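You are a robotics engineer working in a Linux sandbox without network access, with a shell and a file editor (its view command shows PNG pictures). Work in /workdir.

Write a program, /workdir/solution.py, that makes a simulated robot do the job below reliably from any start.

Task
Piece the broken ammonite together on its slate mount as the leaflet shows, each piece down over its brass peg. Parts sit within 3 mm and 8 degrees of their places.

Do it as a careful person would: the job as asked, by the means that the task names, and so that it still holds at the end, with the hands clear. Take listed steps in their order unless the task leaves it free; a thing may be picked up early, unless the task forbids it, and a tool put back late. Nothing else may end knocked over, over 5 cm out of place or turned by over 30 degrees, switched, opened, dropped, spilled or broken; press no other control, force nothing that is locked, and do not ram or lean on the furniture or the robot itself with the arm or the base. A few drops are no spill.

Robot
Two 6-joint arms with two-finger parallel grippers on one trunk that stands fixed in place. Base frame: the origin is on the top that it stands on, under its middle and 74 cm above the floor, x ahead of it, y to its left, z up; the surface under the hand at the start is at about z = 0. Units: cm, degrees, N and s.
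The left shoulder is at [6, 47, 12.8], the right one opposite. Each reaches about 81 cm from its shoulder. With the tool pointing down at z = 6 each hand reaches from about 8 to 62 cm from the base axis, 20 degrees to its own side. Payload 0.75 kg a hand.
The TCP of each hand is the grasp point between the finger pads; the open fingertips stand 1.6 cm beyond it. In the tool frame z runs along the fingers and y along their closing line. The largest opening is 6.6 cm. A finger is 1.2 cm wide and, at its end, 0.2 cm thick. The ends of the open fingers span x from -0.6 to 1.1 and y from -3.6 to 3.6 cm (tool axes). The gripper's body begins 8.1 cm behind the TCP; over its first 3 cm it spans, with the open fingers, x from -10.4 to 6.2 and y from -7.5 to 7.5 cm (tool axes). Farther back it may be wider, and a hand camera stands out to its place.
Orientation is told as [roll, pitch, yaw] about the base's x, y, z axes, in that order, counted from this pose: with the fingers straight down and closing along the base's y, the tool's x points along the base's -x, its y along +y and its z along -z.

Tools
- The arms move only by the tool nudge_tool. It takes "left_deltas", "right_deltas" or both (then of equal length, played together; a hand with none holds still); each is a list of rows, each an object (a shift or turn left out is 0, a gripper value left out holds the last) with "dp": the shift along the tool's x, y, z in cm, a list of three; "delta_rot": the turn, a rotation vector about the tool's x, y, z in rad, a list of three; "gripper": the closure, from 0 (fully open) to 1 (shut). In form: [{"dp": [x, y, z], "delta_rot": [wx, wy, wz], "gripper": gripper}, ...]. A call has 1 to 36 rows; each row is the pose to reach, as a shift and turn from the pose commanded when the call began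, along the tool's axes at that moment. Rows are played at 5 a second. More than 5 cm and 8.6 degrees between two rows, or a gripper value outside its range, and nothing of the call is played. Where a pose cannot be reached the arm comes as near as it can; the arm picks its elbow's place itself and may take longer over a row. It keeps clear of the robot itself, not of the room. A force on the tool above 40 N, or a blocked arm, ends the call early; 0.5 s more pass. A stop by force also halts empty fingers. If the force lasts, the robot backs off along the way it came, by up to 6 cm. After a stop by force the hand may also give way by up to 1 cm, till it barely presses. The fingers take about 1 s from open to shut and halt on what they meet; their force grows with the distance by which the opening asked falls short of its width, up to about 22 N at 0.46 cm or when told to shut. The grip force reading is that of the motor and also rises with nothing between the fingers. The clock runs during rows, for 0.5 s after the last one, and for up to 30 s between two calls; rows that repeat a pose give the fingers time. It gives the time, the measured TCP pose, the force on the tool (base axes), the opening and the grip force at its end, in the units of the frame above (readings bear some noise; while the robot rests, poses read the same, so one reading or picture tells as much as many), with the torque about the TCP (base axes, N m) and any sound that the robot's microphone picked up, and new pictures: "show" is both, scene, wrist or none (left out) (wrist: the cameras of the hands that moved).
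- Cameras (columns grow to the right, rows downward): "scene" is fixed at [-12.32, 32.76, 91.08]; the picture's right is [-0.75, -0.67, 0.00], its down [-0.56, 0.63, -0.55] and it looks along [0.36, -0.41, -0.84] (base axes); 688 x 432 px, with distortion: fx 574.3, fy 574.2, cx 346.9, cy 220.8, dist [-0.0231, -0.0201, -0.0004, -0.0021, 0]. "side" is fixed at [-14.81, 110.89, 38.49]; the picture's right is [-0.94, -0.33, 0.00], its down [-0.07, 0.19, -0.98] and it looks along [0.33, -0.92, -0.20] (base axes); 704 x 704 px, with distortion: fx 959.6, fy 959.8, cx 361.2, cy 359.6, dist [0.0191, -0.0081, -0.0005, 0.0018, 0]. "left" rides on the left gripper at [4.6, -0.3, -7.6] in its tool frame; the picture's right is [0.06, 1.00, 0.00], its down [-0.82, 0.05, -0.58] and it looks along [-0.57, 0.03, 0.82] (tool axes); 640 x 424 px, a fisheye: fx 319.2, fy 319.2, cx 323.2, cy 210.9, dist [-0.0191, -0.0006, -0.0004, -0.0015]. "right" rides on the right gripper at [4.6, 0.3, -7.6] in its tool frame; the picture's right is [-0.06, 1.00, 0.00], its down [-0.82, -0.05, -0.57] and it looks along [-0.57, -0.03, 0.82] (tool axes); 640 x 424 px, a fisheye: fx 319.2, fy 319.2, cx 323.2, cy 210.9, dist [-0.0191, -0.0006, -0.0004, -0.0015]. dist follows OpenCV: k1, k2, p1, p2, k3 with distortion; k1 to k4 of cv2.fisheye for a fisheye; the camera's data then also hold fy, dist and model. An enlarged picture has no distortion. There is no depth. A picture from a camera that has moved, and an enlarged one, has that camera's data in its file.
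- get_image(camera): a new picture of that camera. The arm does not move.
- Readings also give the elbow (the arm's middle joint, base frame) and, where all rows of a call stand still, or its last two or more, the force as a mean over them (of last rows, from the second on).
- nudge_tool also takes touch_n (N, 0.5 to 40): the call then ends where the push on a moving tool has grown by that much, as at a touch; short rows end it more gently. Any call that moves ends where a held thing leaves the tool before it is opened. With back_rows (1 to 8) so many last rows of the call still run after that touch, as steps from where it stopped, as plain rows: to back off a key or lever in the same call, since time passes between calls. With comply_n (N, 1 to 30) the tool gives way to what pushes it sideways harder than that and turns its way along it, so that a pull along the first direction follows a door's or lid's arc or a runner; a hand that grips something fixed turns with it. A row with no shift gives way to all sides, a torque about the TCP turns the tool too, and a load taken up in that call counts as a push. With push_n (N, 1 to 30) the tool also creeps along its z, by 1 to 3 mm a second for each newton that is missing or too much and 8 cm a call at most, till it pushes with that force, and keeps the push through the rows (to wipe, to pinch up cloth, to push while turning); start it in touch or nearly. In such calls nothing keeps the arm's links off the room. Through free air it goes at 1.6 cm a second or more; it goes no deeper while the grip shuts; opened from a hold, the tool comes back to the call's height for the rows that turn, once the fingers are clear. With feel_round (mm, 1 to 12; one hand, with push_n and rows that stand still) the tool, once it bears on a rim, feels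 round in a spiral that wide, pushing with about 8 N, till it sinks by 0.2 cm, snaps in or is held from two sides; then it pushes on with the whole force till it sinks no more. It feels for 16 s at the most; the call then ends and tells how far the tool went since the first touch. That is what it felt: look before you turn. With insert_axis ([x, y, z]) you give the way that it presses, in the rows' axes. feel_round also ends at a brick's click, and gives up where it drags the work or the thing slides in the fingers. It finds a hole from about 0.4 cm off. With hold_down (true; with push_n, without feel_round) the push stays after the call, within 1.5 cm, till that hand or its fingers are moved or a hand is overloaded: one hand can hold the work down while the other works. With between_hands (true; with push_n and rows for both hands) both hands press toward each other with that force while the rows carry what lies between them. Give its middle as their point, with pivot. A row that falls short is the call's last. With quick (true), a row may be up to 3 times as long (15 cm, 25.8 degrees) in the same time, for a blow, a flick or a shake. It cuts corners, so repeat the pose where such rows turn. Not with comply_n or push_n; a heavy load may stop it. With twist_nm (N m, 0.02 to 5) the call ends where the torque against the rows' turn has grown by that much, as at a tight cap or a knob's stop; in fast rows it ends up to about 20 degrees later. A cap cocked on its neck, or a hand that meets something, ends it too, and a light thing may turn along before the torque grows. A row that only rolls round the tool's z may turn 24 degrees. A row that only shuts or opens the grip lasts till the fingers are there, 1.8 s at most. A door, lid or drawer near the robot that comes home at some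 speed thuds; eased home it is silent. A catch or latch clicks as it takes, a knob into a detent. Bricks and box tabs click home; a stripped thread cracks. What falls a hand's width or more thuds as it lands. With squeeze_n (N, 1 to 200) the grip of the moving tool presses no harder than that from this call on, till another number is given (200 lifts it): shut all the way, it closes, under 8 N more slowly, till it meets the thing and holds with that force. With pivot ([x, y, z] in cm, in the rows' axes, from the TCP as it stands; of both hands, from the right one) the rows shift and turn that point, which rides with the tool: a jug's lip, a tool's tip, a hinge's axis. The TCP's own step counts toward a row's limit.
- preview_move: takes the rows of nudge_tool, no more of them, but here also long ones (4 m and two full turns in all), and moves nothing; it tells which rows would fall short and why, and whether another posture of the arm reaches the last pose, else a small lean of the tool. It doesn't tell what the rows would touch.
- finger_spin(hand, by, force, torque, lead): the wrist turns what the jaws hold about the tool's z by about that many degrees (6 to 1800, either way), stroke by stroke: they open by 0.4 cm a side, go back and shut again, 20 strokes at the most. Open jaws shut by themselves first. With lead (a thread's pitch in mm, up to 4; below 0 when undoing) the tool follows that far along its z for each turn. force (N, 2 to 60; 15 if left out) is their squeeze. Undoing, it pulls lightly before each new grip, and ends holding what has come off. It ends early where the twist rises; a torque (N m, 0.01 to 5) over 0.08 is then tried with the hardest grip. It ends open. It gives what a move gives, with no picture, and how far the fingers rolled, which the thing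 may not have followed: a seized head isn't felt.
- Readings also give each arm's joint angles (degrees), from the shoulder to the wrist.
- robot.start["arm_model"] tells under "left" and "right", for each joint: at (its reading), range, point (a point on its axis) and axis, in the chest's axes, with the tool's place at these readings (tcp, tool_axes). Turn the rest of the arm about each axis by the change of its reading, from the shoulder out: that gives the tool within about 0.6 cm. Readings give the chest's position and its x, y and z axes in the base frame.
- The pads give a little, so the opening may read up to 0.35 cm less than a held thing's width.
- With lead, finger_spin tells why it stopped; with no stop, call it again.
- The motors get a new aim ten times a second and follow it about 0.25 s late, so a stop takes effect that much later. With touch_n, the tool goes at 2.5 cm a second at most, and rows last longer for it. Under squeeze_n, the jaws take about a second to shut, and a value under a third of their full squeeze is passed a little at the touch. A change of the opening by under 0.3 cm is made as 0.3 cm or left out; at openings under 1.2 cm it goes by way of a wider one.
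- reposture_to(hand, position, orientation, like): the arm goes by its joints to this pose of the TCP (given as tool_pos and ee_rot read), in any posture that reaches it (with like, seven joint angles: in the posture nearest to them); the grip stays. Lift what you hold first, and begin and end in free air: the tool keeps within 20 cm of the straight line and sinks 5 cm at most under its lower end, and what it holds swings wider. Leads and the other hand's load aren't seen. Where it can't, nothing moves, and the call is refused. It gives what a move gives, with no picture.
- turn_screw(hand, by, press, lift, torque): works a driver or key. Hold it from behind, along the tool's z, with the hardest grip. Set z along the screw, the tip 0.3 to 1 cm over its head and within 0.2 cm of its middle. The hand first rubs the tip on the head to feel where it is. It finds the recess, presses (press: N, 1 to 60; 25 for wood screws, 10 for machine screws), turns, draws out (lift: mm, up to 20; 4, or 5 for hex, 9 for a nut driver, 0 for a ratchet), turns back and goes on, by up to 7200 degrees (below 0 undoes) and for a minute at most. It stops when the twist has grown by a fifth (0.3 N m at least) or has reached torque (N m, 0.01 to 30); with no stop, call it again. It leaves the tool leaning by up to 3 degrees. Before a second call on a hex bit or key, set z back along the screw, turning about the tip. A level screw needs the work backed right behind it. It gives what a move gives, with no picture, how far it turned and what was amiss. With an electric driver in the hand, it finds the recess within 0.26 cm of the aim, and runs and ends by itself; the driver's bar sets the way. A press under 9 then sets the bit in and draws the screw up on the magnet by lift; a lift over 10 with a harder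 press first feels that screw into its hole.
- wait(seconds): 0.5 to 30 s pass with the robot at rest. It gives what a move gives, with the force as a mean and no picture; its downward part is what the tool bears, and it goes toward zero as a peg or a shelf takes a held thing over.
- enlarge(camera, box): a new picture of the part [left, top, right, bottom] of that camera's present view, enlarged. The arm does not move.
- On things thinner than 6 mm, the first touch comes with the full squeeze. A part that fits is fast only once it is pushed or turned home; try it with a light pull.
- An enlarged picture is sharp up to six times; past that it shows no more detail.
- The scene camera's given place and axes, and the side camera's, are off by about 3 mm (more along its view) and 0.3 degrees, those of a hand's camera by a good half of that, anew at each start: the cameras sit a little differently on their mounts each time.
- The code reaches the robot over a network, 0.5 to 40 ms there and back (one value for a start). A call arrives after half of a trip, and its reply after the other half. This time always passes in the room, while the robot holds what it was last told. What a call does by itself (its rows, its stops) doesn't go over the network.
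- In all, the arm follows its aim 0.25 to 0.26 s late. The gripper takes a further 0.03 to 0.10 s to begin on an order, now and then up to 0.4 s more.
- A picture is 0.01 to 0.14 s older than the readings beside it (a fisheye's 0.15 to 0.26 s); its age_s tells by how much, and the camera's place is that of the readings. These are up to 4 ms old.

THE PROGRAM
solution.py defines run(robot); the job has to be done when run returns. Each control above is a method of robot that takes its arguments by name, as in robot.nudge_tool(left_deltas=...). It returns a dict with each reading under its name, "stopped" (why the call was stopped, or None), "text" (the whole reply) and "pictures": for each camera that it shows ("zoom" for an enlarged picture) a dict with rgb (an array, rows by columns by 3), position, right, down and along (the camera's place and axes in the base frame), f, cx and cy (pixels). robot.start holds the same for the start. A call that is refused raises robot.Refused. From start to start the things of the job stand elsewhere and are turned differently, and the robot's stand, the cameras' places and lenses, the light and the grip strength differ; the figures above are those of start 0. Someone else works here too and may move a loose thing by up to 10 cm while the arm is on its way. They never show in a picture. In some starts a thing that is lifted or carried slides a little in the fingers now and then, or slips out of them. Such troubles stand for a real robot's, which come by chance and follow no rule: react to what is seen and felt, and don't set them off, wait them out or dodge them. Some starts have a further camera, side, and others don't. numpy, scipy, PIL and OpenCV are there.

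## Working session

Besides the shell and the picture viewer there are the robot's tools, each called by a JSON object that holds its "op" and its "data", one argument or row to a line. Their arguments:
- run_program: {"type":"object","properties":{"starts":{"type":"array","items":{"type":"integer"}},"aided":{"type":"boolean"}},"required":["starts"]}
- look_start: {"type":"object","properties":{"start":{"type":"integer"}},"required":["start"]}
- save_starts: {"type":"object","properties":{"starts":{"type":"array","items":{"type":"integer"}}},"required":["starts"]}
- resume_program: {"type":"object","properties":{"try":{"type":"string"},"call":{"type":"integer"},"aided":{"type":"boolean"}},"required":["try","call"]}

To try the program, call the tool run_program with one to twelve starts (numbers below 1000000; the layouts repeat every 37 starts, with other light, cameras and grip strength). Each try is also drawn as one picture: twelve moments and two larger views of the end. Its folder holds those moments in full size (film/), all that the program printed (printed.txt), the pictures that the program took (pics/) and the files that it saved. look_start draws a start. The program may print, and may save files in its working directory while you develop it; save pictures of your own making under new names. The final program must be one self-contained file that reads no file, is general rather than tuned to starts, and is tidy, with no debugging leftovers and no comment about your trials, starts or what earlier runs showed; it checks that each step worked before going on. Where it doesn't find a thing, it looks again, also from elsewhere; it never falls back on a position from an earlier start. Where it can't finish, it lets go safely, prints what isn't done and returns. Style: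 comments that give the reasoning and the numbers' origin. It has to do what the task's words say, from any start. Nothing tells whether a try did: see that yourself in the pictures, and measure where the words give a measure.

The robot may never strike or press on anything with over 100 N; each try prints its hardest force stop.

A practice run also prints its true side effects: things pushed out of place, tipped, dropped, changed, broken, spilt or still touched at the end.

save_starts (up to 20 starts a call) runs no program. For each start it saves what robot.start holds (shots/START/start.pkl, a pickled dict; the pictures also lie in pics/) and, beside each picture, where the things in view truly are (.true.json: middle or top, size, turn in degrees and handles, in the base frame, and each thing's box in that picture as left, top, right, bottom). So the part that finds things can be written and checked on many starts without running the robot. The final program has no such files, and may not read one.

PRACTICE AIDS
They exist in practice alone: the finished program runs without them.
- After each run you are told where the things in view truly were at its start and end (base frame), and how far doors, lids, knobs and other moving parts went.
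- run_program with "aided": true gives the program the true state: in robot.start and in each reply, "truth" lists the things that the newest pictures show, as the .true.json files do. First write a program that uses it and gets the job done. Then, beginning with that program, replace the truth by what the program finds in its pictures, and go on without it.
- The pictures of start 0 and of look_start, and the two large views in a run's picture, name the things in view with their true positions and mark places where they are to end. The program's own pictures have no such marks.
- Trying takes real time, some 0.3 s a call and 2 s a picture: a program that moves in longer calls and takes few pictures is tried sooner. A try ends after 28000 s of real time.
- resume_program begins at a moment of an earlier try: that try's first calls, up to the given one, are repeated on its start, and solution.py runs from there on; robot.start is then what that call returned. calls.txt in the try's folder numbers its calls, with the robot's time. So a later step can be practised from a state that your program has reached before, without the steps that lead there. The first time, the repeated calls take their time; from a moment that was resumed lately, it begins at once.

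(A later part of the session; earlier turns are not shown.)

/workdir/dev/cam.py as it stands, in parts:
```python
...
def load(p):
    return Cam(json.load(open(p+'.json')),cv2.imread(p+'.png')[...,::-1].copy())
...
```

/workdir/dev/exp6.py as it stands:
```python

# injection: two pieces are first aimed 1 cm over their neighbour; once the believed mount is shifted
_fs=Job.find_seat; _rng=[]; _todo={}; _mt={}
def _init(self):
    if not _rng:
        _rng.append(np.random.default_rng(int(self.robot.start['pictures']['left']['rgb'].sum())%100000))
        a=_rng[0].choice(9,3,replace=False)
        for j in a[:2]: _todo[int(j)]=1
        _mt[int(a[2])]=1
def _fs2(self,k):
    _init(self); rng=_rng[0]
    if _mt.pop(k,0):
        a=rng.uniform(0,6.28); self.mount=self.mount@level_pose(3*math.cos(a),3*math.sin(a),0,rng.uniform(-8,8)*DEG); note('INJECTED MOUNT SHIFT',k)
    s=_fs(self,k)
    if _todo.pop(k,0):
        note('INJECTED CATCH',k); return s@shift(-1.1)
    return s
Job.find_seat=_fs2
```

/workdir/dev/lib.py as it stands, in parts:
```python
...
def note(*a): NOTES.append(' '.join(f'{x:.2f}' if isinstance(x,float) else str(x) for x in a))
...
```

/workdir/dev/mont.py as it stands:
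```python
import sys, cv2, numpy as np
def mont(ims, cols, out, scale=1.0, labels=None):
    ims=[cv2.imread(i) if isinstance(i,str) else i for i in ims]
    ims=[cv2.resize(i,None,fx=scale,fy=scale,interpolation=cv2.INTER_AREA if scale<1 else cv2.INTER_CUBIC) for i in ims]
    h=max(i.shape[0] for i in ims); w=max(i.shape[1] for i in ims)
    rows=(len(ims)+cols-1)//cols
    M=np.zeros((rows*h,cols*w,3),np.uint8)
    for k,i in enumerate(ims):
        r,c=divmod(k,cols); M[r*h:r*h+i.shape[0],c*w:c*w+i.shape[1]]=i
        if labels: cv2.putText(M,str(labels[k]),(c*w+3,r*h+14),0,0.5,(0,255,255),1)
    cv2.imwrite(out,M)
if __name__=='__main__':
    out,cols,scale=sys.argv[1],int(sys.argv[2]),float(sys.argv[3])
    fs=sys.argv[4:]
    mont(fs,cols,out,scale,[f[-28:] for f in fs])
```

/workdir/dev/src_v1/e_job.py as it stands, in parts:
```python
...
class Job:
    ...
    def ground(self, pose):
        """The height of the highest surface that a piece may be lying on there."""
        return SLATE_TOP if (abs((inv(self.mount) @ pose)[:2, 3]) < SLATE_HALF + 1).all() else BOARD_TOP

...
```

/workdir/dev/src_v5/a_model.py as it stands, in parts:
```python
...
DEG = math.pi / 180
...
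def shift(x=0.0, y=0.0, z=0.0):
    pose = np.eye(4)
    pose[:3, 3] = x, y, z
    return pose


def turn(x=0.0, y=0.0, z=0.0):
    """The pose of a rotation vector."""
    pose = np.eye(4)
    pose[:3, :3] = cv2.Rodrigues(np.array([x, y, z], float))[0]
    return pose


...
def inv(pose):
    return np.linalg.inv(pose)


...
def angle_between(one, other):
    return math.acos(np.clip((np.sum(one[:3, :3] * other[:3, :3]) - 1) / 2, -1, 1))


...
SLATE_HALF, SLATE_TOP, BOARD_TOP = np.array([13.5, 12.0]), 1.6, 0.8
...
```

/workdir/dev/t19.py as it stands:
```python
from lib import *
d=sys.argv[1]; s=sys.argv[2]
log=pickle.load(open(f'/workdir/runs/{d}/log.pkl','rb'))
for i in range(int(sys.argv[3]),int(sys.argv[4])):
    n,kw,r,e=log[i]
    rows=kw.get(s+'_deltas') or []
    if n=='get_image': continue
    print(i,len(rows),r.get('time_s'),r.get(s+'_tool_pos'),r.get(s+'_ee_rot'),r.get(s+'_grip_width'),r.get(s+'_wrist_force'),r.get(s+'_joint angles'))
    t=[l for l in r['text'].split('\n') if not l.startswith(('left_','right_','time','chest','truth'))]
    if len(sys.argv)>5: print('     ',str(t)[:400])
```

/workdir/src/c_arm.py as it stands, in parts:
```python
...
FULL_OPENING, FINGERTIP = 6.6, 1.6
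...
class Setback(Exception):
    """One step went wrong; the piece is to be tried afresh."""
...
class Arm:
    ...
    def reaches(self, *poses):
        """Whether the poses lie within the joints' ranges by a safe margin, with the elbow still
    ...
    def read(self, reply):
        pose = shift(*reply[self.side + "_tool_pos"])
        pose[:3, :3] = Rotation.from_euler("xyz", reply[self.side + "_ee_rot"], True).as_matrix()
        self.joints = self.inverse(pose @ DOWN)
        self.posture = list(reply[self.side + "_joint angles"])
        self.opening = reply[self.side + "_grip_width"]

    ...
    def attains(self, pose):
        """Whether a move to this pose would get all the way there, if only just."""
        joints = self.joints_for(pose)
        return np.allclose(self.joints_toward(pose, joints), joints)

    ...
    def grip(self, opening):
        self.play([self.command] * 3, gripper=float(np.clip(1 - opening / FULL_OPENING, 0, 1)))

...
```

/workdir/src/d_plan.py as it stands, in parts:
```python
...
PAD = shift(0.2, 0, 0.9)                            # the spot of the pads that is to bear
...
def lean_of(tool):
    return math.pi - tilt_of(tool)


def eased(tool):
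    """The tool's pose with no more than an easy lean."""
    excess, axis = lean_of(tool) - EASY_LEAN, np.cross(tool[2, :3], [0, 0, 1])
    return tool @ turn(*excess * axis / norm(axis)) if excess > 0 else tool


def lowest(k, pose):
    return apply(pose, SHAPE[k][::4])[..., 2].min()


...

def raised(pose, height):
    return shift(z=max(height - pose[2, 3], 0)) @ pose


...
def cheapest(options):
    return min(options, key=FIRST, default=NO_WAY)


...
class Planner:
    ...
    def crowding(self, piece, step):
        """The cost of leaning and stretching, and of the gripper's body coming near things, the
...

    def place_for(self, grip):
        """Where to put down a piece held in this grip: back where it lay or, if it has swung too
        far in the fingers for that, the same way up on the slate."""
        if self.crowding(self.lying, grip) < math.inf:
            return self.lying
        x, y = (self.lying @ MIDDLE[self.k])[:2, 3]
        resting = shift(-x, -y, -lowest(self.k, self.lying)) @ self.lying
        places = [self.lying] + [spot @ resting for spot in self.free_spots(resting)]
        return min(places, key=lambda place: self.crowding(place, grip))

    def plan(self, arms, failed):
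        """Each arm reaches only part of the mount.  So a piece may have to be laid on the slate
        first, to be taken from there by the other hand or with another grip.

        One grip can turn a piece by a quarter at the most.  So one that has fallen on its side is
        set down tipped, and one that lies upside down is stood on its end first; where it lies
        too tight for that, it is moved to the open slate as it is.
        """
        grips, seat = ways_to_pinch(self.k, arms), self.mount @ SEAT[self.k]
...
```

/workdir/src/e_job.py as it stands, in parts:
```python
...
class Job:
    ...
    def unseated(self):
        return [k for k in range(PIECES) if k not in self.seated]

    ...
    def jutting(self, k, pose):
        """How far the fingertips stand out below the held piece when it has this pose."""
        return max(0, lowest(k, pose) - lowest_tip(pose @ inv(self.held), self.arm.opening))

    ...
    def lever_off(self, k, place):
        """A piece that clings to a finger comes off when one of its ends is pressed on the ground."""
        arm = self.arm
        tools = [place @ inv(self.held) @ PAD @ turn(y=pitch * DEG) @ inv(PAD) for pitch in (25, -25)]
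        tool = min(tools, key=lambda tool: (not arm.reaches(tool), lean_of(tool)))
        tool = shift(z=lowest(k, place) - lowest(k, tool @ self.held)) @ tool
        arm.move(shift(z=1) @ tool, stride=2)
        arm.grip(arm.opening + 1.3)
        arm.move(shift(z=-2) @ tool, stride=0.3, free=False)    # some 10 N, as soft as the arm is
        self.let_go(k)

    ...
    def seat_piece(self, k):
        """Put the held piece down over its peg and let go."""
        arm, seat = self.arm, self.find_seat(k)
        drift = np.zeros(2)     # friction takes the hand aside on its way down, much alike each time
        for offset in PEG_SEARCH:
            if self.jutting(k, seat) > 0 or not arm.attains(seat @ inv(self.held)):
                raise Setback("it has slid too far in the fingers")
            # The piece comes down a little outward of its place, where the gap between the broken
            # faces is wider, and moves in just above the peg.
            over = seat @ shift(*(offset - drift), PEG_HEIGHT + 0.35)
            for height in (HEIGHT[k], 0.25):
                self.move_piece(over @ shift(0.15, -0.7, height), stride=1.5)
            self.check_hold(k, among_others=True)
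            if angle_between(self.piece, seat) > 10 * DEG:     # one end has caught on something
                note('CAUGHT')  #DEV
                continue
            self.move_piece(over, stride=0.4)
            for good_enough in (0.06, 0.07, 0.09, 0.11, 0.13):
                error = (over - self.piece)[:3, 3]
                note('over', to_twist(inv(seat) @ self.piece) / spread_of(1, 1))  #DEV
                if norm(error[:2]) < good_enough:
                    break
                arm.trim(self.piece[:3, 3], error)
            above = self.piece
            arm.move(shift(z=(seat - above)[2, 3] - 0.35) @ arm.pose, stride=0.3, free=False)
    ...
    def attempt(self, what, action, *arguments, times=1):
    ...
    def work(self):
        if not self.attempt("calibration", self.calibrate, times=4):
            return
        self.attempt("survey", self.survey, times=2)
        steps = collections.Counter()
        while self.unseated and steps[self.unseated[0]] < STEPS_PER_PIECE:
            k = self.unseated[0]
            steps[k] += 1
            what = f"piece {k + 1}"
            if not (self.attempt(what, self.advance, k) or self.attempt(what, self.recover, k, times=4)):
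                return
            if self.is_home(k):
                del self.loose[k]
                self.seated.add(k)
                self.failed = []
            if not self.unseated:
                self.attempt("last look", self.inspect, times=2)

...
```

{"op": "run_program", "data": {
  "starts": [182,183,184,185,186,187],
  "aided": true
}}

```text
start 182: the program ran to its end; ended at 969 s after 467 calls; force stops 0; side effects: none; picture: runs/025_start182/film.png
truly, at the start (base frame, cm): slate mount middle [28.4, -5.6, 1.8], turned -91.0 degrees; ammonite piece middle [36.1, -40.0, 2.8], turned 17.0 degrees; ammonite piece middle [39.3, 26.0, 2.7], turned 10.0 degrees; ammonite piece middle [26.1, 17.4, 2.5], turned -110.0 degrees; ammonite piece middle [13.8, -27.1, 1.6], turned -132.0 degrees; ammonite piece middle [37.2, -29.5, 2.2], turned 165.0 degrees; ammonite piece middle [42.9, 15.7, 2.1], turned -106.0 degrees; ammonite piece middle [25.8, -39.7, 2.0], turned -30.0 degrees; ammonite piece middle [26.7, 27.7, 1.9], turned 160.0 degrees; ammonite piece middle [34.5, 16.6, 1.8], turned -75.0 degrees; fossil board middle [33.5, 21.5, 0.4], turned -90.0 degrees; ammonite leaflet middle [59.6, 5.8, 13.3], turned -90.0 degrees; fossil board middle [33.5, -33.5, 0.4], turned -90.0 degrees
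truly, at the end (base frame, cm): slate mount middle [28.4, -5.6, 1.8], turned -91.0 degrees; ammonite piece middle [22.6, -9.8, 3.6], turned 127.0 degrees; ammonite piece middle [21.7, -2.1, 3.5], turned 75.0 degrees; ammonite piece middle [26.7, 2.9, 3.3], turned 23.0 degrees; ammonite piece middle [33.0, 2.1, 3.2], turned -29.0 degrees; ammonite piece middle [35.9, -2.9, 3.0], turned -83.0 degrees; ammonite piece middle [34.0, -7.6, 2.9], turned -133.0 degrees; ammonite piece middle [29.6, -9.0, 2.8], turned 170.0 degrees; ammonite piece middle [26.2, -6.6, 2.7], turned 122.0 degrees; ammonite piece middle [26.0, -2.7, 2.6], turned 70.0 degrees; duster middle [29.7, -59.6, 2.3], its own corners [[35.3, -58.7, 0.1], [30.1, -68.4, 0.8], [25.6, -68.2, 0.1], [31.3, -48.8, 0.9]], 19% lying open; fossil board middle [33.5, -33.5, 0.4], turned -90.0 degrees; fossil board middle [33.5, 21.5, 0.4], turned -90.0 degrees
piece 1: its seat is not to be seen where it was, or not within reach
piece 4: it has slid too far in the fingers
piece 6: what the fingers hold does not look like it
All nine pieces sit on their pegs.
calls 468 pics 143 cpu 55

start 183: the program ran to its end; ended at 718 s after 344 calls; force stops 0; side effects: none; picture: runs/025_start183/film.png
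truly, at the start (base frame, cm): slate mount middle [33.1, 8.5, 1.8], turned -94.0 degrees; ammonite piece middle [36.9, -24.7, 2.8], turned -30.0 degrees; ammonite piece middle [45.8, 38.1, 2.7], turned 100.0 degrees; ammonite piece middle [27.1, 35.4, 2.5], turned -156.0 degrees; ammonite piece middle [26.3, -14.3, 2.4], turned 70.0 degrees; ammonite piece middle [43.8, -15.8, 2.2], turned 170.0 degrees; ammonite piece middle [43.2, 28.2, 2.1], turned -45.0 degrees; ammonite piece middle [25.7, -24.7, 2.0], turned -30.0 degrees; ammonite piece middle [28.9, 43.7, 1.9], turned -43.0 degrees; ammonite piece middle [36.3, 28.1, 1.8], turned -63.0 degrees; duster middle [29.7, -44.6, 2.3], its own corners [[35.3, -43.7, 0.1], [30.0, -53.4, 0.8], [25.6, -53.2, 0.1], [31.3, -33.8, 0.9]], 19% lying open; fossil board middle [33.5, 36.5, 0.4], turned -90.0 degrees; fossil board middle [33.5, -18.5, 0.4], turned -90.0 degrees
truly, at the end (base frame, cm): slate mount middle [33.1, 8.5, 1.8], turned -94.0 degrees; ammonite piece middle [36.9, -24.7, 2.8], turned -30.0 degrees; ammonite piece middle [45.8, 38.1, 2.7], turned 100.0 degrees; ammonite piece middle [27.4, 35.7, 2.5], turned -160.0 degrees; ammonite piece middle [38.0, 15.8, 3.2], turned -32.0 degrees; ammonite piece middle [40.7, 10.8, 3.0], turned -83.0 degrees; ammonite piece middle [38.6, 6.1, 2.9], turned -138.0 degrees; ammonite piece middle [34.1, 5.1, 2.8], turned 172.0 degrees; ammonite piece middle [30.8, 7.7, 2.7], turned 122.0 degrees; ammonite piece middle [30.8, 11.4, 2.6], turned 69.0 degrees; fossil board middle [33.5, 36.5, 0.4], turned -90.0 degrees; duster middle [29.7, -44.6, 2.3], its own corners [[35.3, -43.7, 0.1], [30.0, -53.4, 0.8], [25.6, -53.2, 0.1], [31.3, -33.8, 0.9]], 19% lying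 open; fossil board middle [33.5, -18.5, 0.4], turned -90.0 degrees; ammonite leaflet middle [61.8, 8.4, 13.3], turned -93.0 degrees
piece 5: it has slid too far in the fingers
piece 7: it has slid too far in the fingers
piece 7: the left arm stopped: out of reach
piece 7: the left arm stopped: out of reach
piece 7: the left arm stopped: out of reach
piece 7: the left arm stopped: out of reach
withdrawing: the left arm stopped: out of reach
withdrawing: the left arm stopped: out of reach
withdrawing: the left arm stopped: out of reach
Not done: pieces [7, 8, 9] (1 is the smallest) are not seated.
calls 345 pics 102 cpu 41

start 184: the program ran to its end; ended at 973 s after 463 calls; force stops 0; side effects: none; picture: runs/025_start184/film.png
truly, at the start (base frame, cm): slate mount middle [30.0, -5.7, 1.8], turned -89.0 degrees; ammonite piece middle [46.6, -40.7, 2.8], turned -7.0 degrees; ammonite piece middle [38.4, 25.2, 2.7], turned -172.0 degrees; ammonite piece middle [26.4, 15.1, 2.5], turned 5.0 degrees; ammonite piece middle [14.1, -23.3, 1.6], turned -177.0 degrees; ammonite piece middle [33.4, -26.8, 2.2], turned -54.0 degrees; ammonite piece middle [43.6, 17.0, 2.1], turned 170.0 degrees; ammonite piece middle [24.6, -26.3, 2.0], turned -73.0 degrees; ammonite piece middle [29.1, 22.8, 1.9], turned 118.0 degrees; ammonite piece middle [34.2, 14.5, 1.8], turned 115.0 degrees; fossil board middle [33.4, 21.5, 0.4], turned -91.0 degrees; ammonite leaflet middle [58.6, -3.5, 13.3], turned -90.0 degrees; fossil board middle [33.7, -35.2, 0.4], turned -88.0 degrees
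truly, at the end (base frame, cm): slate mount middle [30.0, -5.7, 1.8], turned -89.0 degrees; ammonite piece middle [24.4, -10.3, 3.6], turned 130.0 degrees; ammonite piece middle [23.1, -2.5, 3.5], turned 77.0 degrees; ammonite piece middle [27.9, 2.7, 3.3], turned 25.0 degrees; ammonite piece middle [34.2, 2.1, 3.2], turned -27.0 degrees; ammonite piece middle [37.3, -2.7, 3.0], turned -78.0 degrees; ammonite piece middle [35.6, -7.5, 2.9], turned -130.0 degrees; ammonite piece middle [31.2, -9.0, 2.8], turned 177.0 degrees; ammonite piece middle [27.8, -6.8, 2.7], turned 125.0 degrees; ammonite piece middle [27.4, -3.0, 2.6], turned 74.0 degrees; duster middle [29.7, -59.6, 2.3], its own corners [[35.3, -58.7, 0.1], [30.0, -68.4, 0.8], [25.6, -68.2, 0.1], [31.3, -48.8, 0.9]], 19% lying open; fossil board middle [33.7, -35.1, 0.4], turned -88.0 degrees; fossil board middle [33.4, 21.5, 0.4], turned -91.0 degrees
piece 1: it has slid too far in the fingers
piece 8: its seat is not to be seen where it was, or not within reach
piece 9: it has slid too far in the fingers
All nine pieces sit on their pegs.
calls 464 pics 143 cpu 56

start 185: the program ran to its end; ended at 1160 s after 525 calls; force stops 6, the hardest at 44 N; side effects: fossil piece is still touched; picture: runs/025_start185/film.png
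truly, at the start (base frame, cm): slate mount middle [32.5, -6.0, 1.8], turned -90.0 degrees; ammonite piece middle [43.2, -37.7, 2.8], turned -158.0 degrees; ammonite piece middle [39.3, 26.0, 2.7], turned 10.0 degrees; ammonite piece middle [26.1, 17.4, 2.5], turned -110.0 degrees; ammonite piece middle [24.3, -26.7, 2.4], turned 166.0 degrees; ammonite piece middle [36.5, -28.0, 2.2], turned -146.0 degrees; ammonite piece middle [42.8, 18.2, 2.1], turned 39.0 degrees; ammonite piece middle [25.8, -39.7, 2.0], turned -30.0 degrees; ammonite piece middle [29.1, 27.4, 1.9], turned 46.0 degrees; ammonite piece middle [34.7, 11.3, 1.8], turned -33.0 degrees; fossil board middle [33.5, 21.5, 0.4], turned -90.0 degrees; ammonite leaflet middle [61.5, -7.1, 13.3], turned -91.0 degrees; fossil board middle [33.5, -33.5, 0.4], turned -90.0 degrees
truly, at the end (base frame, cm): slate mount middle [32.5, -6.0, 1.8], turned -90.0 degrees; ammonite piece middle [33.4, -48.7, 24.1], turned -141.0 degrees; ammonite piece middle [25.7, -2.6, 3.5], turned 76.0 degrees; ammonite piece middle [30.6, 2.5, 3.3], turned 25.0 degrees; ammonite piece middle [37.0, 1.7, 3.2], turned -31.0 degrees; ammonite piece middle [40.0, -3.2, 3.0], turned -80.0 degrees; ammonite piece middle [38.2, -8.0, 2.9], turned -132.0 degrees; ammonite piece middle [33.8, -9.3, 2.8], turned 177.0 degrees; ammonite piece middle [30.3, -7.0, 2.7], turned 124.0 degrees; ammonite piece middle [30.1, -3.2, 2.6], turned 73.0 degrees; duster middle [29.7, -59.6, 2.3], its own corners [[35.3, -58.7, 0.1], [30.1, -68.4, 0.8], [25.6, -68.2, 0.1], [31.3, -48.8, 0.9]], 19% lying open; fossil board middle [36.4, -32.7, 0.4], turned -87.0 degrees; fossil board middle [33.5, 21.5, 0.4], turned -90.0 degrees
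piece 2: the left arm stopped: stopped in row 10 (left hand): the held thing left the tool; the commanded pose is now the measured one
piece 6: its seat is not to be seen where it was, or not within reach
piece 7: it has slid too far in the fingers
piece 9: the right arm stopped: stopped in row 5 (right hand): the held thing left the tool; the commanded pose is now the measured one
piece 9: it has slid too far in the fingers
piece 9: the right arm stopped: stopped in row 4 (right hand): the force on the tool passed its limit at 41 N (the readings are from after the stop); the commanded pose is now the measured one
piece 9: the right arm stopped: stopped in row 6 (right hand): the force on the tool passed its limit at 40 N (the readings are from after the stop); the commanded pose is now the measured one
piece 9: the right arm stopped: stopped in row 7 (right hand): the force on the tool passed its limit at 44 N (the readings are from after the stop); the commanded pose is now the measured one
piece 9: the right arm stopped: stopped in row 7 (right hand): the force on the tool passed its limit at 40 N (the readings are from after the stop); the commanded pose is now the measured one
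letting go: the right arm stopped: stopped in row 6 (right hand): the force on the tool passed its limit at 40 N (the readings are from after the stop); the commanded pose is now the measured one
letting go: the right arm stopped: stopped in row 6 (right hand): the force on the tool passed its limit at 44 N (the readings are from after the stop); the commanded pose is now the measured one
Not done: pieces [9] (1 is the smallest) are not seated.
calls 526 pics 151 cpu 59

start 186: the program ran to its end; ended at 668 s after 258 calls; force stops 0; side effects: fossil piece is still touched; picture: runs/025_start186/film.png
truly, at the start (base frame, cm): slate mount middle [32.5, -6.0, 1.8], turned -90.0 degrees; ammonite piece middle [39.0, -39.3, 2.8], turned -15.0 degrees; ammonite piece middle [39.9, 26.0, 2.7], turned 6.0 degrees; ammonite piece middle [26.1, 18.4, 2.5], turned -114.0 degrees; ammonite piece middle [17.2, -27.4, 1.6], turned -44.0 degrees; ammonite piece middle [36.6, -29.4, 2.2], turned -127.0 degrees; ammonite piece middle [39.9, 12.8, 2.1], turned 103.0 degrees; ammonite piece middle [26.2, -40.5, 2.0], turned -30.0 degrees; ammonite piece middle [27.4, 28.6, 1.9], turned 156.0 degrees; ammonite piece middle [34.3, 17.0, 1.8], turned -79.0 degrees; fossil board middle [33.7, 22.0, 0.4], turned -94.0 degrees; ammonite leaflet middle [59.9, -2.0, 13.3], turned -88.0 degrees; fossil board middle [33.9, -34.3, 0.4], turned -90.0 degrees
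truly, at the end (base frame, cm): slate mount middle [32.5, -6.0, 1.8], turned -90.0 degrees; ammonite piece middle [39.0, -39.3, 2.8], turned -15.0 degrees; ammonite piece middle [39.9, 26.0, 2.7], turned 6.0 degrees; ammonite piece middle [26.1, 18.4, 2.5], turned -114.0 degrees; ammonite piece middle [17.2, -27.4, 1.6], turned -44.0 degrees; ammonite piece middle [36.6, -29.4, 2.2], turned -127.0 degrees; ammonite piece middle [40.1, 12.7, 2.1], turned 102.0 degrees; ammonite piece middle [26.2, -40.5, 2.0], turned -30.0 degrees; ammonite piece middle [34.1, 47.4, 22.6], turned -144.0 degrees; ammonite piece middle [30.0, -3.2, 2.6], turned 73.0 degrees; duster middle [29.7, -59.6, 2.3], its own corners [[35.3, -58.7, 0.1], [30.0, -68.4, 0.8], [25.6, -68.2, 0.1], [31.3, -48.8, 0.9]], 19% lying open; fossil board middle [33.9, -34.3, 0.4], turned -90.0 degrees; fossil board middle [33.7, 22.0, 0.4], turned -94.0 degrees
piece 1: the left arm stopped: stopped in row 5 (left hand): the held thing left the tool; the commanded pose is now the measured one
piece 1: the left arm stopped: stopped in row 7 (left hand): the held thing left the tool; the commanded pose is now the measured one
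piece 2: it has slid too far in the fingers
piece 2: the left arm stopped: out of reach
piece 2: the left arm stopped: out of reach
piece 2: the left arm stopped: out of reach
piece 2: the left arm stopped: out of reach
letting go: the left arm stopped: out of reach
letting go: the left arm stopped: out of reach
Not done: pieces [2, 3, 4, 5, 6, 7, 8, 9] (1 is the smallest) are not seated.
calls 259 pics 76 cpu 75

start 187: the program ran to its end; ended at 1188 s after 578 calls; force stops 0; side effects: none; picture: runs/025_start187/film.png
truly, at the start (base frame, cm): slate mount middle [32.8, -4.9, 1.8], turned -89.0 degrees; ammonite piece middle [36.0, -38.7, 2.8], turned -98.0 degrees; ammonite piece middle [44.0, 29.1, 2.7], turned 134.0 degrees; ammonite piece middle [26.4, 12.9, 2.5], turned -2.0 degrees; ammonite piece middle [15.9, -24.3, 1.6], turned 24.0 degrees; ammonite piece middle [39.2, -24.6, 2.2], turned -44.0 degrees; ammonite piece middle [42.3, 16.3, 2.1], turned 80.0 degrees; ammonite piece middle [25.7, -39.7, 2.0], turned -30.0 degrees; ammonite piece middle [30.8, 27.6, 1.9], turned 69.0 degrees; ammonite piece middle [37.0, 14.2, 1.8], turned 92.0 degrees; fossil board middle [33.5, 21.5, 0.4], turned -90.0 degrees; ammonite leaflet middle [62.1, -3.1, 13.3], turned -89.0 degrees; fossil board middle [33.5, -33.5, 0.4], turned -90.0 degrees
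truly, at the end (base frame, cm): slate mount middle [32.8, -4.9, 1.8], turned -89.0 degrees; ammonite piece middle [27.1, -9.4, 3.6], turned 128.0 degrees; ammonite piece middle [26.0, -1.5, 3.5], turned 77.0 degrees; ammonite piece middle [30.8, 3.6, 3.3], turned 25.0 degrees; ammonite piece middle [37.2, 2.9, 3.2], turned -27.0 degrees; ammonite piece middle [40.2, -1.9, 3.0], turned -81.0 degrees; ammonite piece middle [38.5, -6.8, 2.9], turned -131.0 degrees; ammonite piece middle [34.1, -8.2, 2.8], turned 173.0 degrees; ammonite piece middle [30.7, -5.8, 2.7], turned 125.0 degrees; ammonite piece middle [30.3, -2.1, 2.6], turned 72.0 degrees; duster middle [29.7, -59.6, 2.3], its own corners [[35.3, -58.7, 0.1], [30.0, -68.4, 0.8], [25.6, -68.2, 0.1], [31.3, -48.8, 0.9]], 19% lying open; fossil board middle [33.5, -33.5, 0.4], turned -90.0 degrees; fossil board middle [33.5, 21.5, 0.4], turned -90.0 degrees
piece 2: it has slid too far in the fingers
piece 2: the left arm stopped: stopped in row 4 (left hand): the held thing left the tool; the commanded pose is now the measured one
piece 6: the right arm stopped: stopped in row 4 (right hand): the held thing left the tool; the commanded pose is now the measured one
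piece 7: the left arm stopped: stopped in row 4 (left hand): the held thing left the tool; the commanded pose is now the measured one
piece 8: its seat is not to be seen where it was, or not within reach
piece 8: the left arm stopped: stopped in row 5 (left hand): the held thing left the tool; the commanded pose is now the measured one
All nine pieces sit on their pegs.
calls 579 pics 172 cpu 56
```

```bash
cd /workdir && cd dev && tail -22 ../runs/025_start183/notes.txt | cut -c1-130; python t19.py 025_start183 left 324 344 2>&1 | cut -c1-150; python - <<'E' 2>&1 | cut -c1-400
from lib import *
for d,I in (('025_start183',(338,339,340,344)),('025_start186',range(244,258))):
    log=pickle.load(open(f'../runs/{d}/log.pkl','rb'))
    for i in I:
        t=[l for l in log[i][2]['text'].split('\n') if 'reach' in l]
        if t: print(d,i,t[0][55:])
E
```

```text
[311] sight 6 0.91 [28.52 34.72  0.89] tilt 0.09 roll -0.07 moved 0.45
[314] at grasp [-0.06  0.05 -0.  ] 5.48 short -0.70
[316] in hand 3.45 [-0.02 -0.07  0.    0.18 -0.2  -0.48] 0.91 0.91
[318] in hand 3.45 [ 0.01  0.03 -0.01  0.95 -0.09  0.01] 0.88 0.98
[321] in hand 3.45 [-0.01  0.    0.   -0.1  -0.05 -0.1 ] 0.96 0.96
[321] mount 97 102 [-0.02 -0.04  0.02  0.11  0.04 -0.03]
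[321] INJECTED CATCH 6
[324] in hand 3.45 [-0.57  0.09  0.31  4.24 26.93 -0.77] 0.23 0.93
[324] CAUGHT
[327] in hand 3.51 [-0.42  0.13  0.16  6.3  19.96 -0.33] 0.16 0.95
[327] CAUGHT
[330] in hand 3.57 [-0.49  0.02  0.34  3.49 17.78 -1.71] 0.02 0.86
[330] CAUGHT
[330] SETBACK piece 7 it has slid too far in the fingers
[335] laid [ 0.18  0.22 -0.02  6.89 -1.61 -3.03] -0.02
[338] SETBACK piece 7 the left arm stopped: out of reach
[339] SETBACK piece 7 the left arm stopped: out of reach
[340] SETBACK piece 7 the left arm stopped: out of reach
[341] SETBACK piece 7 the left arm stopped: out of reach
[342] SETBACK withdrawing the left arm stopped: out of reach
[343] SETBACK withdrawing the left arm stopped: out of reach
[344] SETBACK withdrawing the left arm stopped: out of reach
325 9 683.1 [32.91, 19.0, 8.18] [-3.9, -28.4, -165.9] 3.45 [-5.9, 4.6, -2.5] [36.6, 24.4, 0.0, 89.1, 18.9, 88.4, -134.6]
326 7 685.1 [32.77, 18.82, 6.0] [-2.5, -28.5, -166.7] 3.51 [-2.1, 1.0, 8.6] [36.6, 25.8, 0.0, 91.4, 19.7, 84.4, -136.5]
328 9 687.5 [33.25, 18.85, 7.98] [-9.7, -48.8, -161.7] 3.51 [-7.6, 4.7, -1.6] [32.2, 36.8, 0.0, 77.4, 29.0, 106.4, -136.1]
329 7 689.4 [33.26, 18.86, 5.81] [-7.7, -49.1, -163.5] 3.57 [-1.1, -1.1, 8.1] [32.0, 38.5, 0.0, 78.9, 29.0, 103.3, -139.0]
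331 9 691.9 [33.41, 18.97, 9.7] [-9.2, -49.3, -162.1] 3.57 [-0.7, -0.1, -5.6] [31.9, 35.7, 0.0, 76.2, 29.6, 108.8, -135.4]
332 36 699.8 [27.97, 32.67, 9.25] [-2.1, -24.6, -13.4] 3.57 [5.0, -2.5, -2.8] [39.8, -25.8, 0.0, 145.8, -14.3, 37.7, 35.5]
333 27 705.7 [27.35, 35.48, 8.73] [-13.9, -66.5, 29.0] 3.57 [-0.5, -1.1, 1.5] [77.8, -5.9, 0.0, 159.2, -77.9, 70.5, 157.5]
334 8 707.8 [27.54, 35.04, 4.03] [-5.4, -67.9, 18.7] 3.57 [-1.4, 2.4, 0.9] [77.8, 11.0, 0.0, 159.6, -85.6, 68.3, 172.0]
335 8 709.9 [27.63, 35.44, 3.23] [4.0, -68.2, 9.0] 3.57 [-0.6, -1.7, 10.0] [77.3, 14.0, 0.0, 159.8, -87.0, 68.4, 171.7]
336 5 711.4 [27.65, 35.45, 3.22] [4.6, -68.2, 8.1] 3.57 [-2.4, -4.6, 3.1] [77.2, 14.0, 0.0, 160.0, -87.4, 68.4, 171.7]
337 3 712.7 [27.66, 35.63, 3.16] [5.5, -68.2, 7.6] 4.96 [-0.2, -1.2, 3.2] [77.1, 14.3, 0.0, 160.1, -87.2, 68.4, 171.7]
338 16 713.9 [27.19, 35.81, 3.42] [6.1, -68.5, 7.3] 4.96 [3.9, -4.2, -6.4] [78.6, 13.6, 0.0, 160.4, -85.1, 68.9, 171.1]
339 11 714.6 [27.18, 35.8, 3.43] [6.0, -68.5, 7.4] 4.96 [2.6, -5.2, -6.1] [78.7, 13.5, 0.0, 160.5, -85.1, 68.9, 171.1]
340 11 715.3 [27.18, 35.81, 3.43] [6.0, -68.5, 7.4] 4.96 [3.3, -4.5, -5.0] [78.7, 13.5, 0.0, 160.5, -85.1, 68.9, 171.2]
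341 11 716.0 [27.18, 35.81, 3.44] [6.0, -68.5, 7.4] 4.96 [1.0, -4.6, -6.2] [78.7, 13.5, 0.0, 160.5, -85.1, 69.0, 171.2]
342 36 716.7 [27.18, 35.82, 3.44] [5.9, -68.5, 7.5] 4.96 [0.6, -3.1, -3.2] [78.7, 13.5, 0.0, 160.5, -85.1, 69.0, 171.2]
343 36 717.5 [27.17, 35.81, 3.45] [5.8, -68.5, 7.5] 4.96 [2.8, -5.5, -5.5] [78.7, 13.5, 0.0, 160.5, -85.1, 69.0, 171.2]
025_start183 338 n: row 3 (row 3: the arm would meet the robot's body; short by 0.9 cm and 0.0 degrees)
025_start183 339 n: row 1 (row 1: the arm would meet the robot's body; short by 0.6 cm and 1.0 degrees)
025_start183 340 n: row 1 (row 1: the arm would meet the robot's body; short by 0.5 cm and 1.0 degrees)
025_start183 344 n: row 1 (row 1: the arm would meet the robot's body; short by 0.5 cm and 0.0 degrees)
025_start186 246 n: row 5 (row 5: the arm would meet the robot's body; short by 0.6 cm and 1.0 degrees)
025_start186 250 n: row 4 (row 4: the arm would meet the robot's body; short by 0.6 cm and 1.0 degrees)
025_start186 254 n: row 5 (row 5: the arm would meet the robot's body; short by 0.4 cm and 1.0 degrees)
025_start186 255 n: row 4 (row 4: the arm would meet the robot's body; short by 0.4 cm and 2.0 degrees)
025_start186 256 n: row 3 (row 3: the arm would meet the robot's body; short by 0.3 cm and 1.0 degrees)
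```

```bash
cd /workdir/dev; tail -20 ../runs/025_start186/notes.txt | cut -c1-110; python t19.py 025_start186 left 241 251 2>&1 | cut -c1-150; tail -42 ../runs/025_start185/notes.txt | cut -c1-110 | grep -v STOPPED; python t19.py 025_start185 right 500 525 2>&1 | cut -c1-150
```

```text
[224] over [-0.04 -0.07  2.1  -0.81 -0.32  0.04]
[225] down [ 0.93 -0.45  1.63 -1.31 -3.18 -0.01]
[226] in hand 2.24 [-0.19  0.09  0.03  6.02 14.11  0.5 ] 0.24 0.90
[226] BLOCKED
[230] in hand 2.24 [ 0.01  0.03 -0.    2.02  0.8   0.3 ] 0.80 0.97
[231] over [-0.16 -0.23  2.03 -0.09 -0.97 -0.57]
[232] over [-0.3   0.36  2.01  2.16 -0.96 -2.09]
[233] over [-0.2   0.65  2.07  1.81 -1.07 -1.4 ]
[234] over [-0.26  0.55  2.06  0.13 -0.61 -0.18]
[235] over [-0.21  0.3   2.04 -1.23 -0.79  0.54]
[236] down [ 0.78  0.03  1.16 -1.72 -3.24  0.85]
[237] in hand 2.19 [-0.21  0.07  0.2   5.43 27.44 -1.75] 0.31 0.94
[237] BLOCKED
[238] SETBACK piece 2 it has slid too far in the fingers
[242] SETBACK piece 2 the left arm stopped: out of reach
[246] SETBACK piece 2 the left arm stopped: out of reach
[250] SETBACK piece 2 the left arm stopped: out of reach
[254] SETBACK piece 2 the left arm stopped: out of reach
[255] SETBACK letting go the left arm stopped: out of reach
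[256] SETBACK letting go the left arm stopped: out of reach
241 7 610.8 [24.59, 28.39, 7.55] [-7.6, -58.5, -32.7] 2.19 [0.1, 0.4, 3.7] [51.2, -26.7, 0.0, 171.1, -159.8, 24.2, 171.0]
242 9 612.3 [25.2, 28.45, 3.7] [8.9, -58.8, -50.9] 2.19 [0.8, -1.7, 4.3] [50.2, -5.3, 0.0, 172.9, -168.5, 46.9, 171.7]
243 9 614.7 [25.36, 28.69, 9.95] [10.8, -59.5, -52.4] 2.19 [-0.3, -1.3, -4.3] [49.7, -34.2, 0.0, 168.7, -149.0, 16.5, 148.6]
244 36 622.6 [25.36, 28.91, 8.19] [-3.4, -49.7, -34.2] 2.19 [2.0, -0.3, 1.0] [49.0, -31.7, 0.0, 164.4, -103.5, 8.1, 113.2]
245 11 625.3 [24.88, 28.34, 8.09] [-7.6, -59.8, -32.3] 2.19 [0.6, 0.5, 4.4] [51.3, -27.4, 0.0, 170.9, -158.6, 24.6, 169.8]
246 9 626.9 [25.14, 28.3, 3.86] [8.6, -59.5, -50.9] 2.19 [-0.8, -0.5, 3.5] [50.5, -5.1, 0.0, 173.0, -168.9, 47.9, 172.2]
247 9 629.2 [25.25, 28.44, 9.95] [10.7, -60.2, -52.7] 2.19 [0.1, -2.3, -4.9] [50.5, -33.5, 0.0, 169.0, -150.3, 18.1, 150.4]
248 36 637.1 [25.47, 29.04, 8.23] [-3.1, -49.6, -34.2] 2.19 [2.9, -0.3, 1.2] [48.5, -31.8, 0.0, 164.3, -101.8, 7.9, 111.2]
249 11 639.9 [24.94, 28.47, 8.17] [-7.3, -59.8, -32.6] 2.19 [1.1, 0.2, 5.7] [50.8, -27.9, 0.0, 170.9, -159.0, 24.0, 169.7]
250 8 641.2 [25.01, 28.19, 3.96] [8.7, -59.9, -51.6] 2.19 [-0.3, -2.4, 4.4] [50.5, -4.9, 0.0, 173.2, -169.6, 48.7, 172.5]
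[464] inspect 1 0 1669
[464] inspect 2 2 1989
[464] inspect 3 0 1864
[464] inspect 4 0 2374
[464] inspect 5 0 2972
[464] inspect 6 0 1842
[464] inspect 7 0 5880
[470] sight 8 0.92 [ 42.68 -38.1    0.85] tilt 0.11 roll -0.04 moved 1.28
[470] PLAN 8 right lean 0.11 opening 6.18 seat
[474] sight 8 0.97 [ 42.64 -38.07   0.96] tilt 0.09 roll -0.08 moved 0.12
[477] at grasp [-0.03  0.01  0.01] 6.19 short -0.71
[479] in hand 4.09 [ 0.01 -0.09 -0.07  0.14 -0.02 -0.76] 0.94 0.94
[481] in hand 4.09 [ 0.   -0.01 -0.   -0.01 -0.05 -0.08] 0.96 0.96
[484] in hand 4.09 [ 0.01  0.13 -0.11  3.65  0.29 -0.07] 0.82 0.92
[484] mount 48 54 [-0.09 -0.   -0.01 -0.02 -0.01 -0.  ]
[484] INJECTED CATCH 8
[487] in hand 4.16 [-0.73  0.06  0.25  3.42 25.67 -0.29] 0.17 0.86
[487] CAUGHT
[490] in hand 4.20 [-0.73  0.12  0.16  4.32 24.15 -2.28] 0.17 0.78
[490] CAUGHT
[493] in hand 4.26 [-0.77  0.2   0.26  6.35 25.05 -0.28] 0.06 0.92
[493] CAUGHT
[493] SETBACK piece 9 it has slid too far in the fingers
[498] ARRIVAL 1.66
[499] SETBACK piece 9 the right arm stopped: stopped in row 4 (right hand): the force on the tool passed its l
[504] ARRIVAL 1.65
[505] SETBACK piece 9 the right arm stopped: stopped in row 6 (right hand): the force on the tool passed its l
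[510] ARRIVAL 1.64
[511] SETBACK piece 9 the right arm stopped: stopped in row 7 (right hand): the force on the tool passed its l
[516] ARRIVAL 1.66
[517] SETBACK piece 9 the right arm stopped: stopped in row 7 (right hand): the force on the tool passed its l
[518] ARRIVAL 1.20
[519] SETBACK letting go the right arm stopped: stopped in row 6 (right hand): the force on the tool passed it
[520] ARRIVAL 1.32
[521] SETBACK letting go the right arm stopped: stopped in row 6 (right hand): the force on the tool passed it
[525] ARRIVAL 2.19
500 8 1053.2 [42.0, -37.26, 10.12] [-56.9, -73.6, 80.6] 4.26 [3.0, 0.9, -10.8] [6.9, 6.5, 0.0, 156.9, 162.8, 65.1, 171.0]
501 36 1061.0 [41.76, -38.34, 9.82] [-15.4, 35.3, 174.3] 4.26 [-4.8, -1.7, -3.9] [10.5, -10.4, 0.0, 136.9, 20.3, 16.6, 173.6]
502 36 1068.8 [41.5, -37.79, 8.91] [-44.3, -31.8, 84.3] 4.26 [-0.5, 1.3, -1.0] [8.4, -9.3, 0.0, 147.3, 130.3, 14.8, 171.5]
503 17 1072.7 [41.61, -37.76, 8.87] [-46.4, -71.5, 69.9] 4.26 [1.1, -0.5, 1.7] [6.4, 6.1, 0.0, 157.3, 162.7, 61.5, 171.3]
504 8 1074.8 [42.23, -37.27, 5.68] [-57.2, -74.1, 81.2] 4.24 [-12.8, -2.6, 27.6] [6.4, 21.3, 0.0, 155.4, 163.3, 78.3, 167.4]
505 11 1076.4 [42.34, -37.29, 5.89] [-60.8, -74.8, 84.5] 4.24 [-1.2, 0.2, 4.4] [6.4, 21.9, 0.0, 155.3, 163.5, 79.9, 167.4]
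506 8 1078.5 [42.11, -37.31, 10.63] [-62.1, -74.2, 85.9] 4.24 [3.6, 1.3, -10.1] [6.3, 6.6, 0.0, 156.7, 162.0, 66.7, 171.0]
507 36 1086.5 [41.88, -38.4, 10.43] [-15.9, 35.3, 174.1] 4.24 [-5.1, -1.0, -4.1] [10.1, -11.0, 0.0, 136.2, 20.8, 18.1, 173.1]
508 36 1094.2 [41.55, -37.73, 9.22] [-45.7, -29.2, 87.6] 4.24 [0.7, 1.3, -2.2] [8.3, -9.8, 0.0, 146.8, 125.8, 14.3, 172.2]
509 17 1098.1 [41.61, -37.5, 8.96] [-47.2, -71.5, 71.6] 4.24 [0.8, 1.4, 1.4] [6.1, 6.1, 0.0, 157.2, 161.3, 61.5, 171.6]
510 8 1100.3 [42.02, -37.21, 5.68] [-57.5, -74.4, 81.4] 4.24 [-16.3, -4.7, 31.7] [6.8, 21.4, 0.0, 155.9, 163.8, 79.1, 167.5]
511 12 1102.0 [42.23, -37.2, 5.86] [-59.6, -74.9, 83.3] 4.24 [-3.1, -0.3, 7.0] [6.7, 21.8, 0.0, 155.4, 163.7, 79.7, 167.6]
512 8 1104.2 [42.05, -37.38, 10.92] [-61.7, -74.5, 85.2] 4.24 [3.1, 1.2, -9.7] [6.5, 5.6, 0.0, 156.9, 162.4, 66.0, 171.5]
513 36 1112.2 [42.0, -37.96, 11.29] [-29.9, 33.4, 155.7] 4.24 [-4.6, -0.8, -3.0] [9.5, -12.6, 0.0, 138.6, 37.9, 13.9, 170.9]
514 36 1120.0 [41.78, -38.26, 9.61] [-48.4, -12.3, 100.6] 4.24 [0.6, 1.2, -3.6] [8.4, -10.8, 0.0, 144.7, 105.2, 10.1, 172.3]
515 21 1124.7 [41.57, -37.63, 8.95] [-45.6, -71.4, 69.8] 4.24 [0.6, -0.5, 1.8] [6.0, 5.7, 0.0, 157.2, 161.4, 60.8, 172.0]
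516 8 1126.8 [41.97, -37.02, 5.67] [-57.6, -73.8, 81.7] 4.24 [-13.5, -4.0, 27.8] [7.2, 21.2, 0.0, 155.9, 164.1, 78.6, 167.0]
517 12 1128.7 [42.28, -37.27, 5.95] [-62.1, -75.1, 86.0] 4.24 [-1.8, 0.7, 7.3] [6.2, 22.2, 0.0, 155.3, 163.1, 80.7, 167.5]
518 6 1130.4 [42.27, -37.26, 6.19] [-68.8, -75.7, 92.3] 4.24 [-13.9, -5.4, 31.0] [6.3, 23.3, 0.0, 155.3, 163.4, 83.5, 166.9]
519 11 1132.1 [42.25, -37.27, 6.42] [-73.1, -76.1, 96.6] 4.24 [-3.5, -1.3, 5.4] [6.2, 23.9, 0.0, 155.3, 163.2, 85.2, 166.9]
520 6 1133.8 [42.31, -37.24, 6.31] [-71.2, -75.9, 94.7] 4.24 [-15.6, -5.1, 29.9] [6.3, 23.7, 0.0, 155.2, 163.3, 84.4, 166.9]
521 11 1135.5 [42.31, -37.23, 6.47] [-74.6, -76.0, 97.9] 4.24 [-0.5, 0.4, 5.3] [6.3, 24.1, 0.0, 155.2, 163.4, 85.6, 166.7]
522 36 1143.3 [42.54, -38.33, 9.87] [-31.7, 30.5, 150.5] 4.18 [-4.7, -1.2, -4.0] [9.0, -9.7, 0.0, 138.6, 42.8, 11.9, 170.6]
523 36 1151.0 [38.82, -43.46, 16.22] [-7.3, -10.2, -167.1] 4.18 [1.1, -1.5, -7.1] [2.9, 3.2, 0.0, 99.8, 5.4, 88.3, 169.9]
524 36 1158.8 [32.88, -49.38, 25.59] [-2.0, -2.6, 3.9] 4.18 [0.8, 0.0, -6.7] [-3.8, -18.6, 0.0, 104.0, -1.7, 91.7, -7.8]
```

```bash
cd /workdir && python - <<'E'
def rep(a,b):
    global s
    assert s.count(a)==1,a
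    s=s.replace(a,b)
p='src/d_plan.py'; s=open(p).read()
i=s.index('    def place_for(self, grip):'); j=s.index('    def plan(self, arms, failed):')
s=s[:i]+'''    def place_for(self, grip):
        """The pose in which a held piece is put back where it lay.  If it has swung too far in the
        fingers for the hand to bring it level, it is set on one end and sinks back from there."""
        options = []
        for pitch in range(-90, 91, 10):
            place = swung(self.k, self.lying, grip.tool, pitch)
            cost = min(self.crowding(place, grip), 50 + lean_of(place @ grip.tool) / DEG)
            options.append((cost + abs(pitch) / 7, place))
        return cheapest(options)[1]

'''+s[j:]
rep('''def raised(pose, height):
''','''def swung(k, pose, tool, pitch):
    """A piece's pose, turned by some degrees about the pads' closing line, on the same ground."""
    turned = pose @ tool @ PAD @ turn(y=pitch * DEG) @ inv(tool @ PAD)
    return shift(z=lowest(k, pose) - lowest(k, turned)) @ turned


def raised(pose, height):
''')
open(p,'w').write(s)
p='src/e_job.py'; s=open(p).read()
rep('''        tools = [place @ inv(self.held) @ PAD @ turn(y=pitch * DEG) @ inv(PAD) for pitch in (25, -25)]
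        tool = min(tools, key=lambda tool: (not arm.reaches(tool), lean_of(tool)))
        tool = shift(z=lowest(k, place) - lowest(k, tool @ self.held)) @ tool
''','''        tools = [swung(k, place, inv(self.held), pitch) @ inv(self.held) for pitch in (25, -25)]
        tool = min(tools, key=lambda tool: (not arm.reaches(tool), lean_of(tool)))
''')
rep('''            if self.jutting(k, seat) > 0 or not arm.attains(seat @ inv(self.held)):
''','''            tool = seat @ inv(self.held)
            if self.jutting(k, seat) > 0 or lean_of(tool) > 38 * DEG or not arm.attains(tool):
''')
rep('''            if angle_between(self.piece, seat) > 10 * DEG:     # one end has caught on something
                note('CAUGHT')  #DEV
                continue
''','''            if angle_between(self.piece, seat) > 10 * DEG:
                raise Setback("it has swung in the fingers on its way down")
''')
rep('''            k = self.unseated[0]
            self.attempt("letting go", self.lay_down, k,
                         shift(z=SLATE_TOP - lowest(k, self.piece)) @ self.piece, times=2)
''','''            k, piece = self.unseated[0], eased(self.arm.pose) @ self.held
            place = shift(z=SLATE_TOP - lowest(k, piece)) @ piece
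            if not self.attempt("setting down", self.lay_down, k, place, times=2):
                self.attempt("letting go", self.arm.grip, FULL_OPENING)
''')
open(p,'w').write(s)
E
./build.sh dev dev/exp6.py
```

```text
1667 solution.py
```

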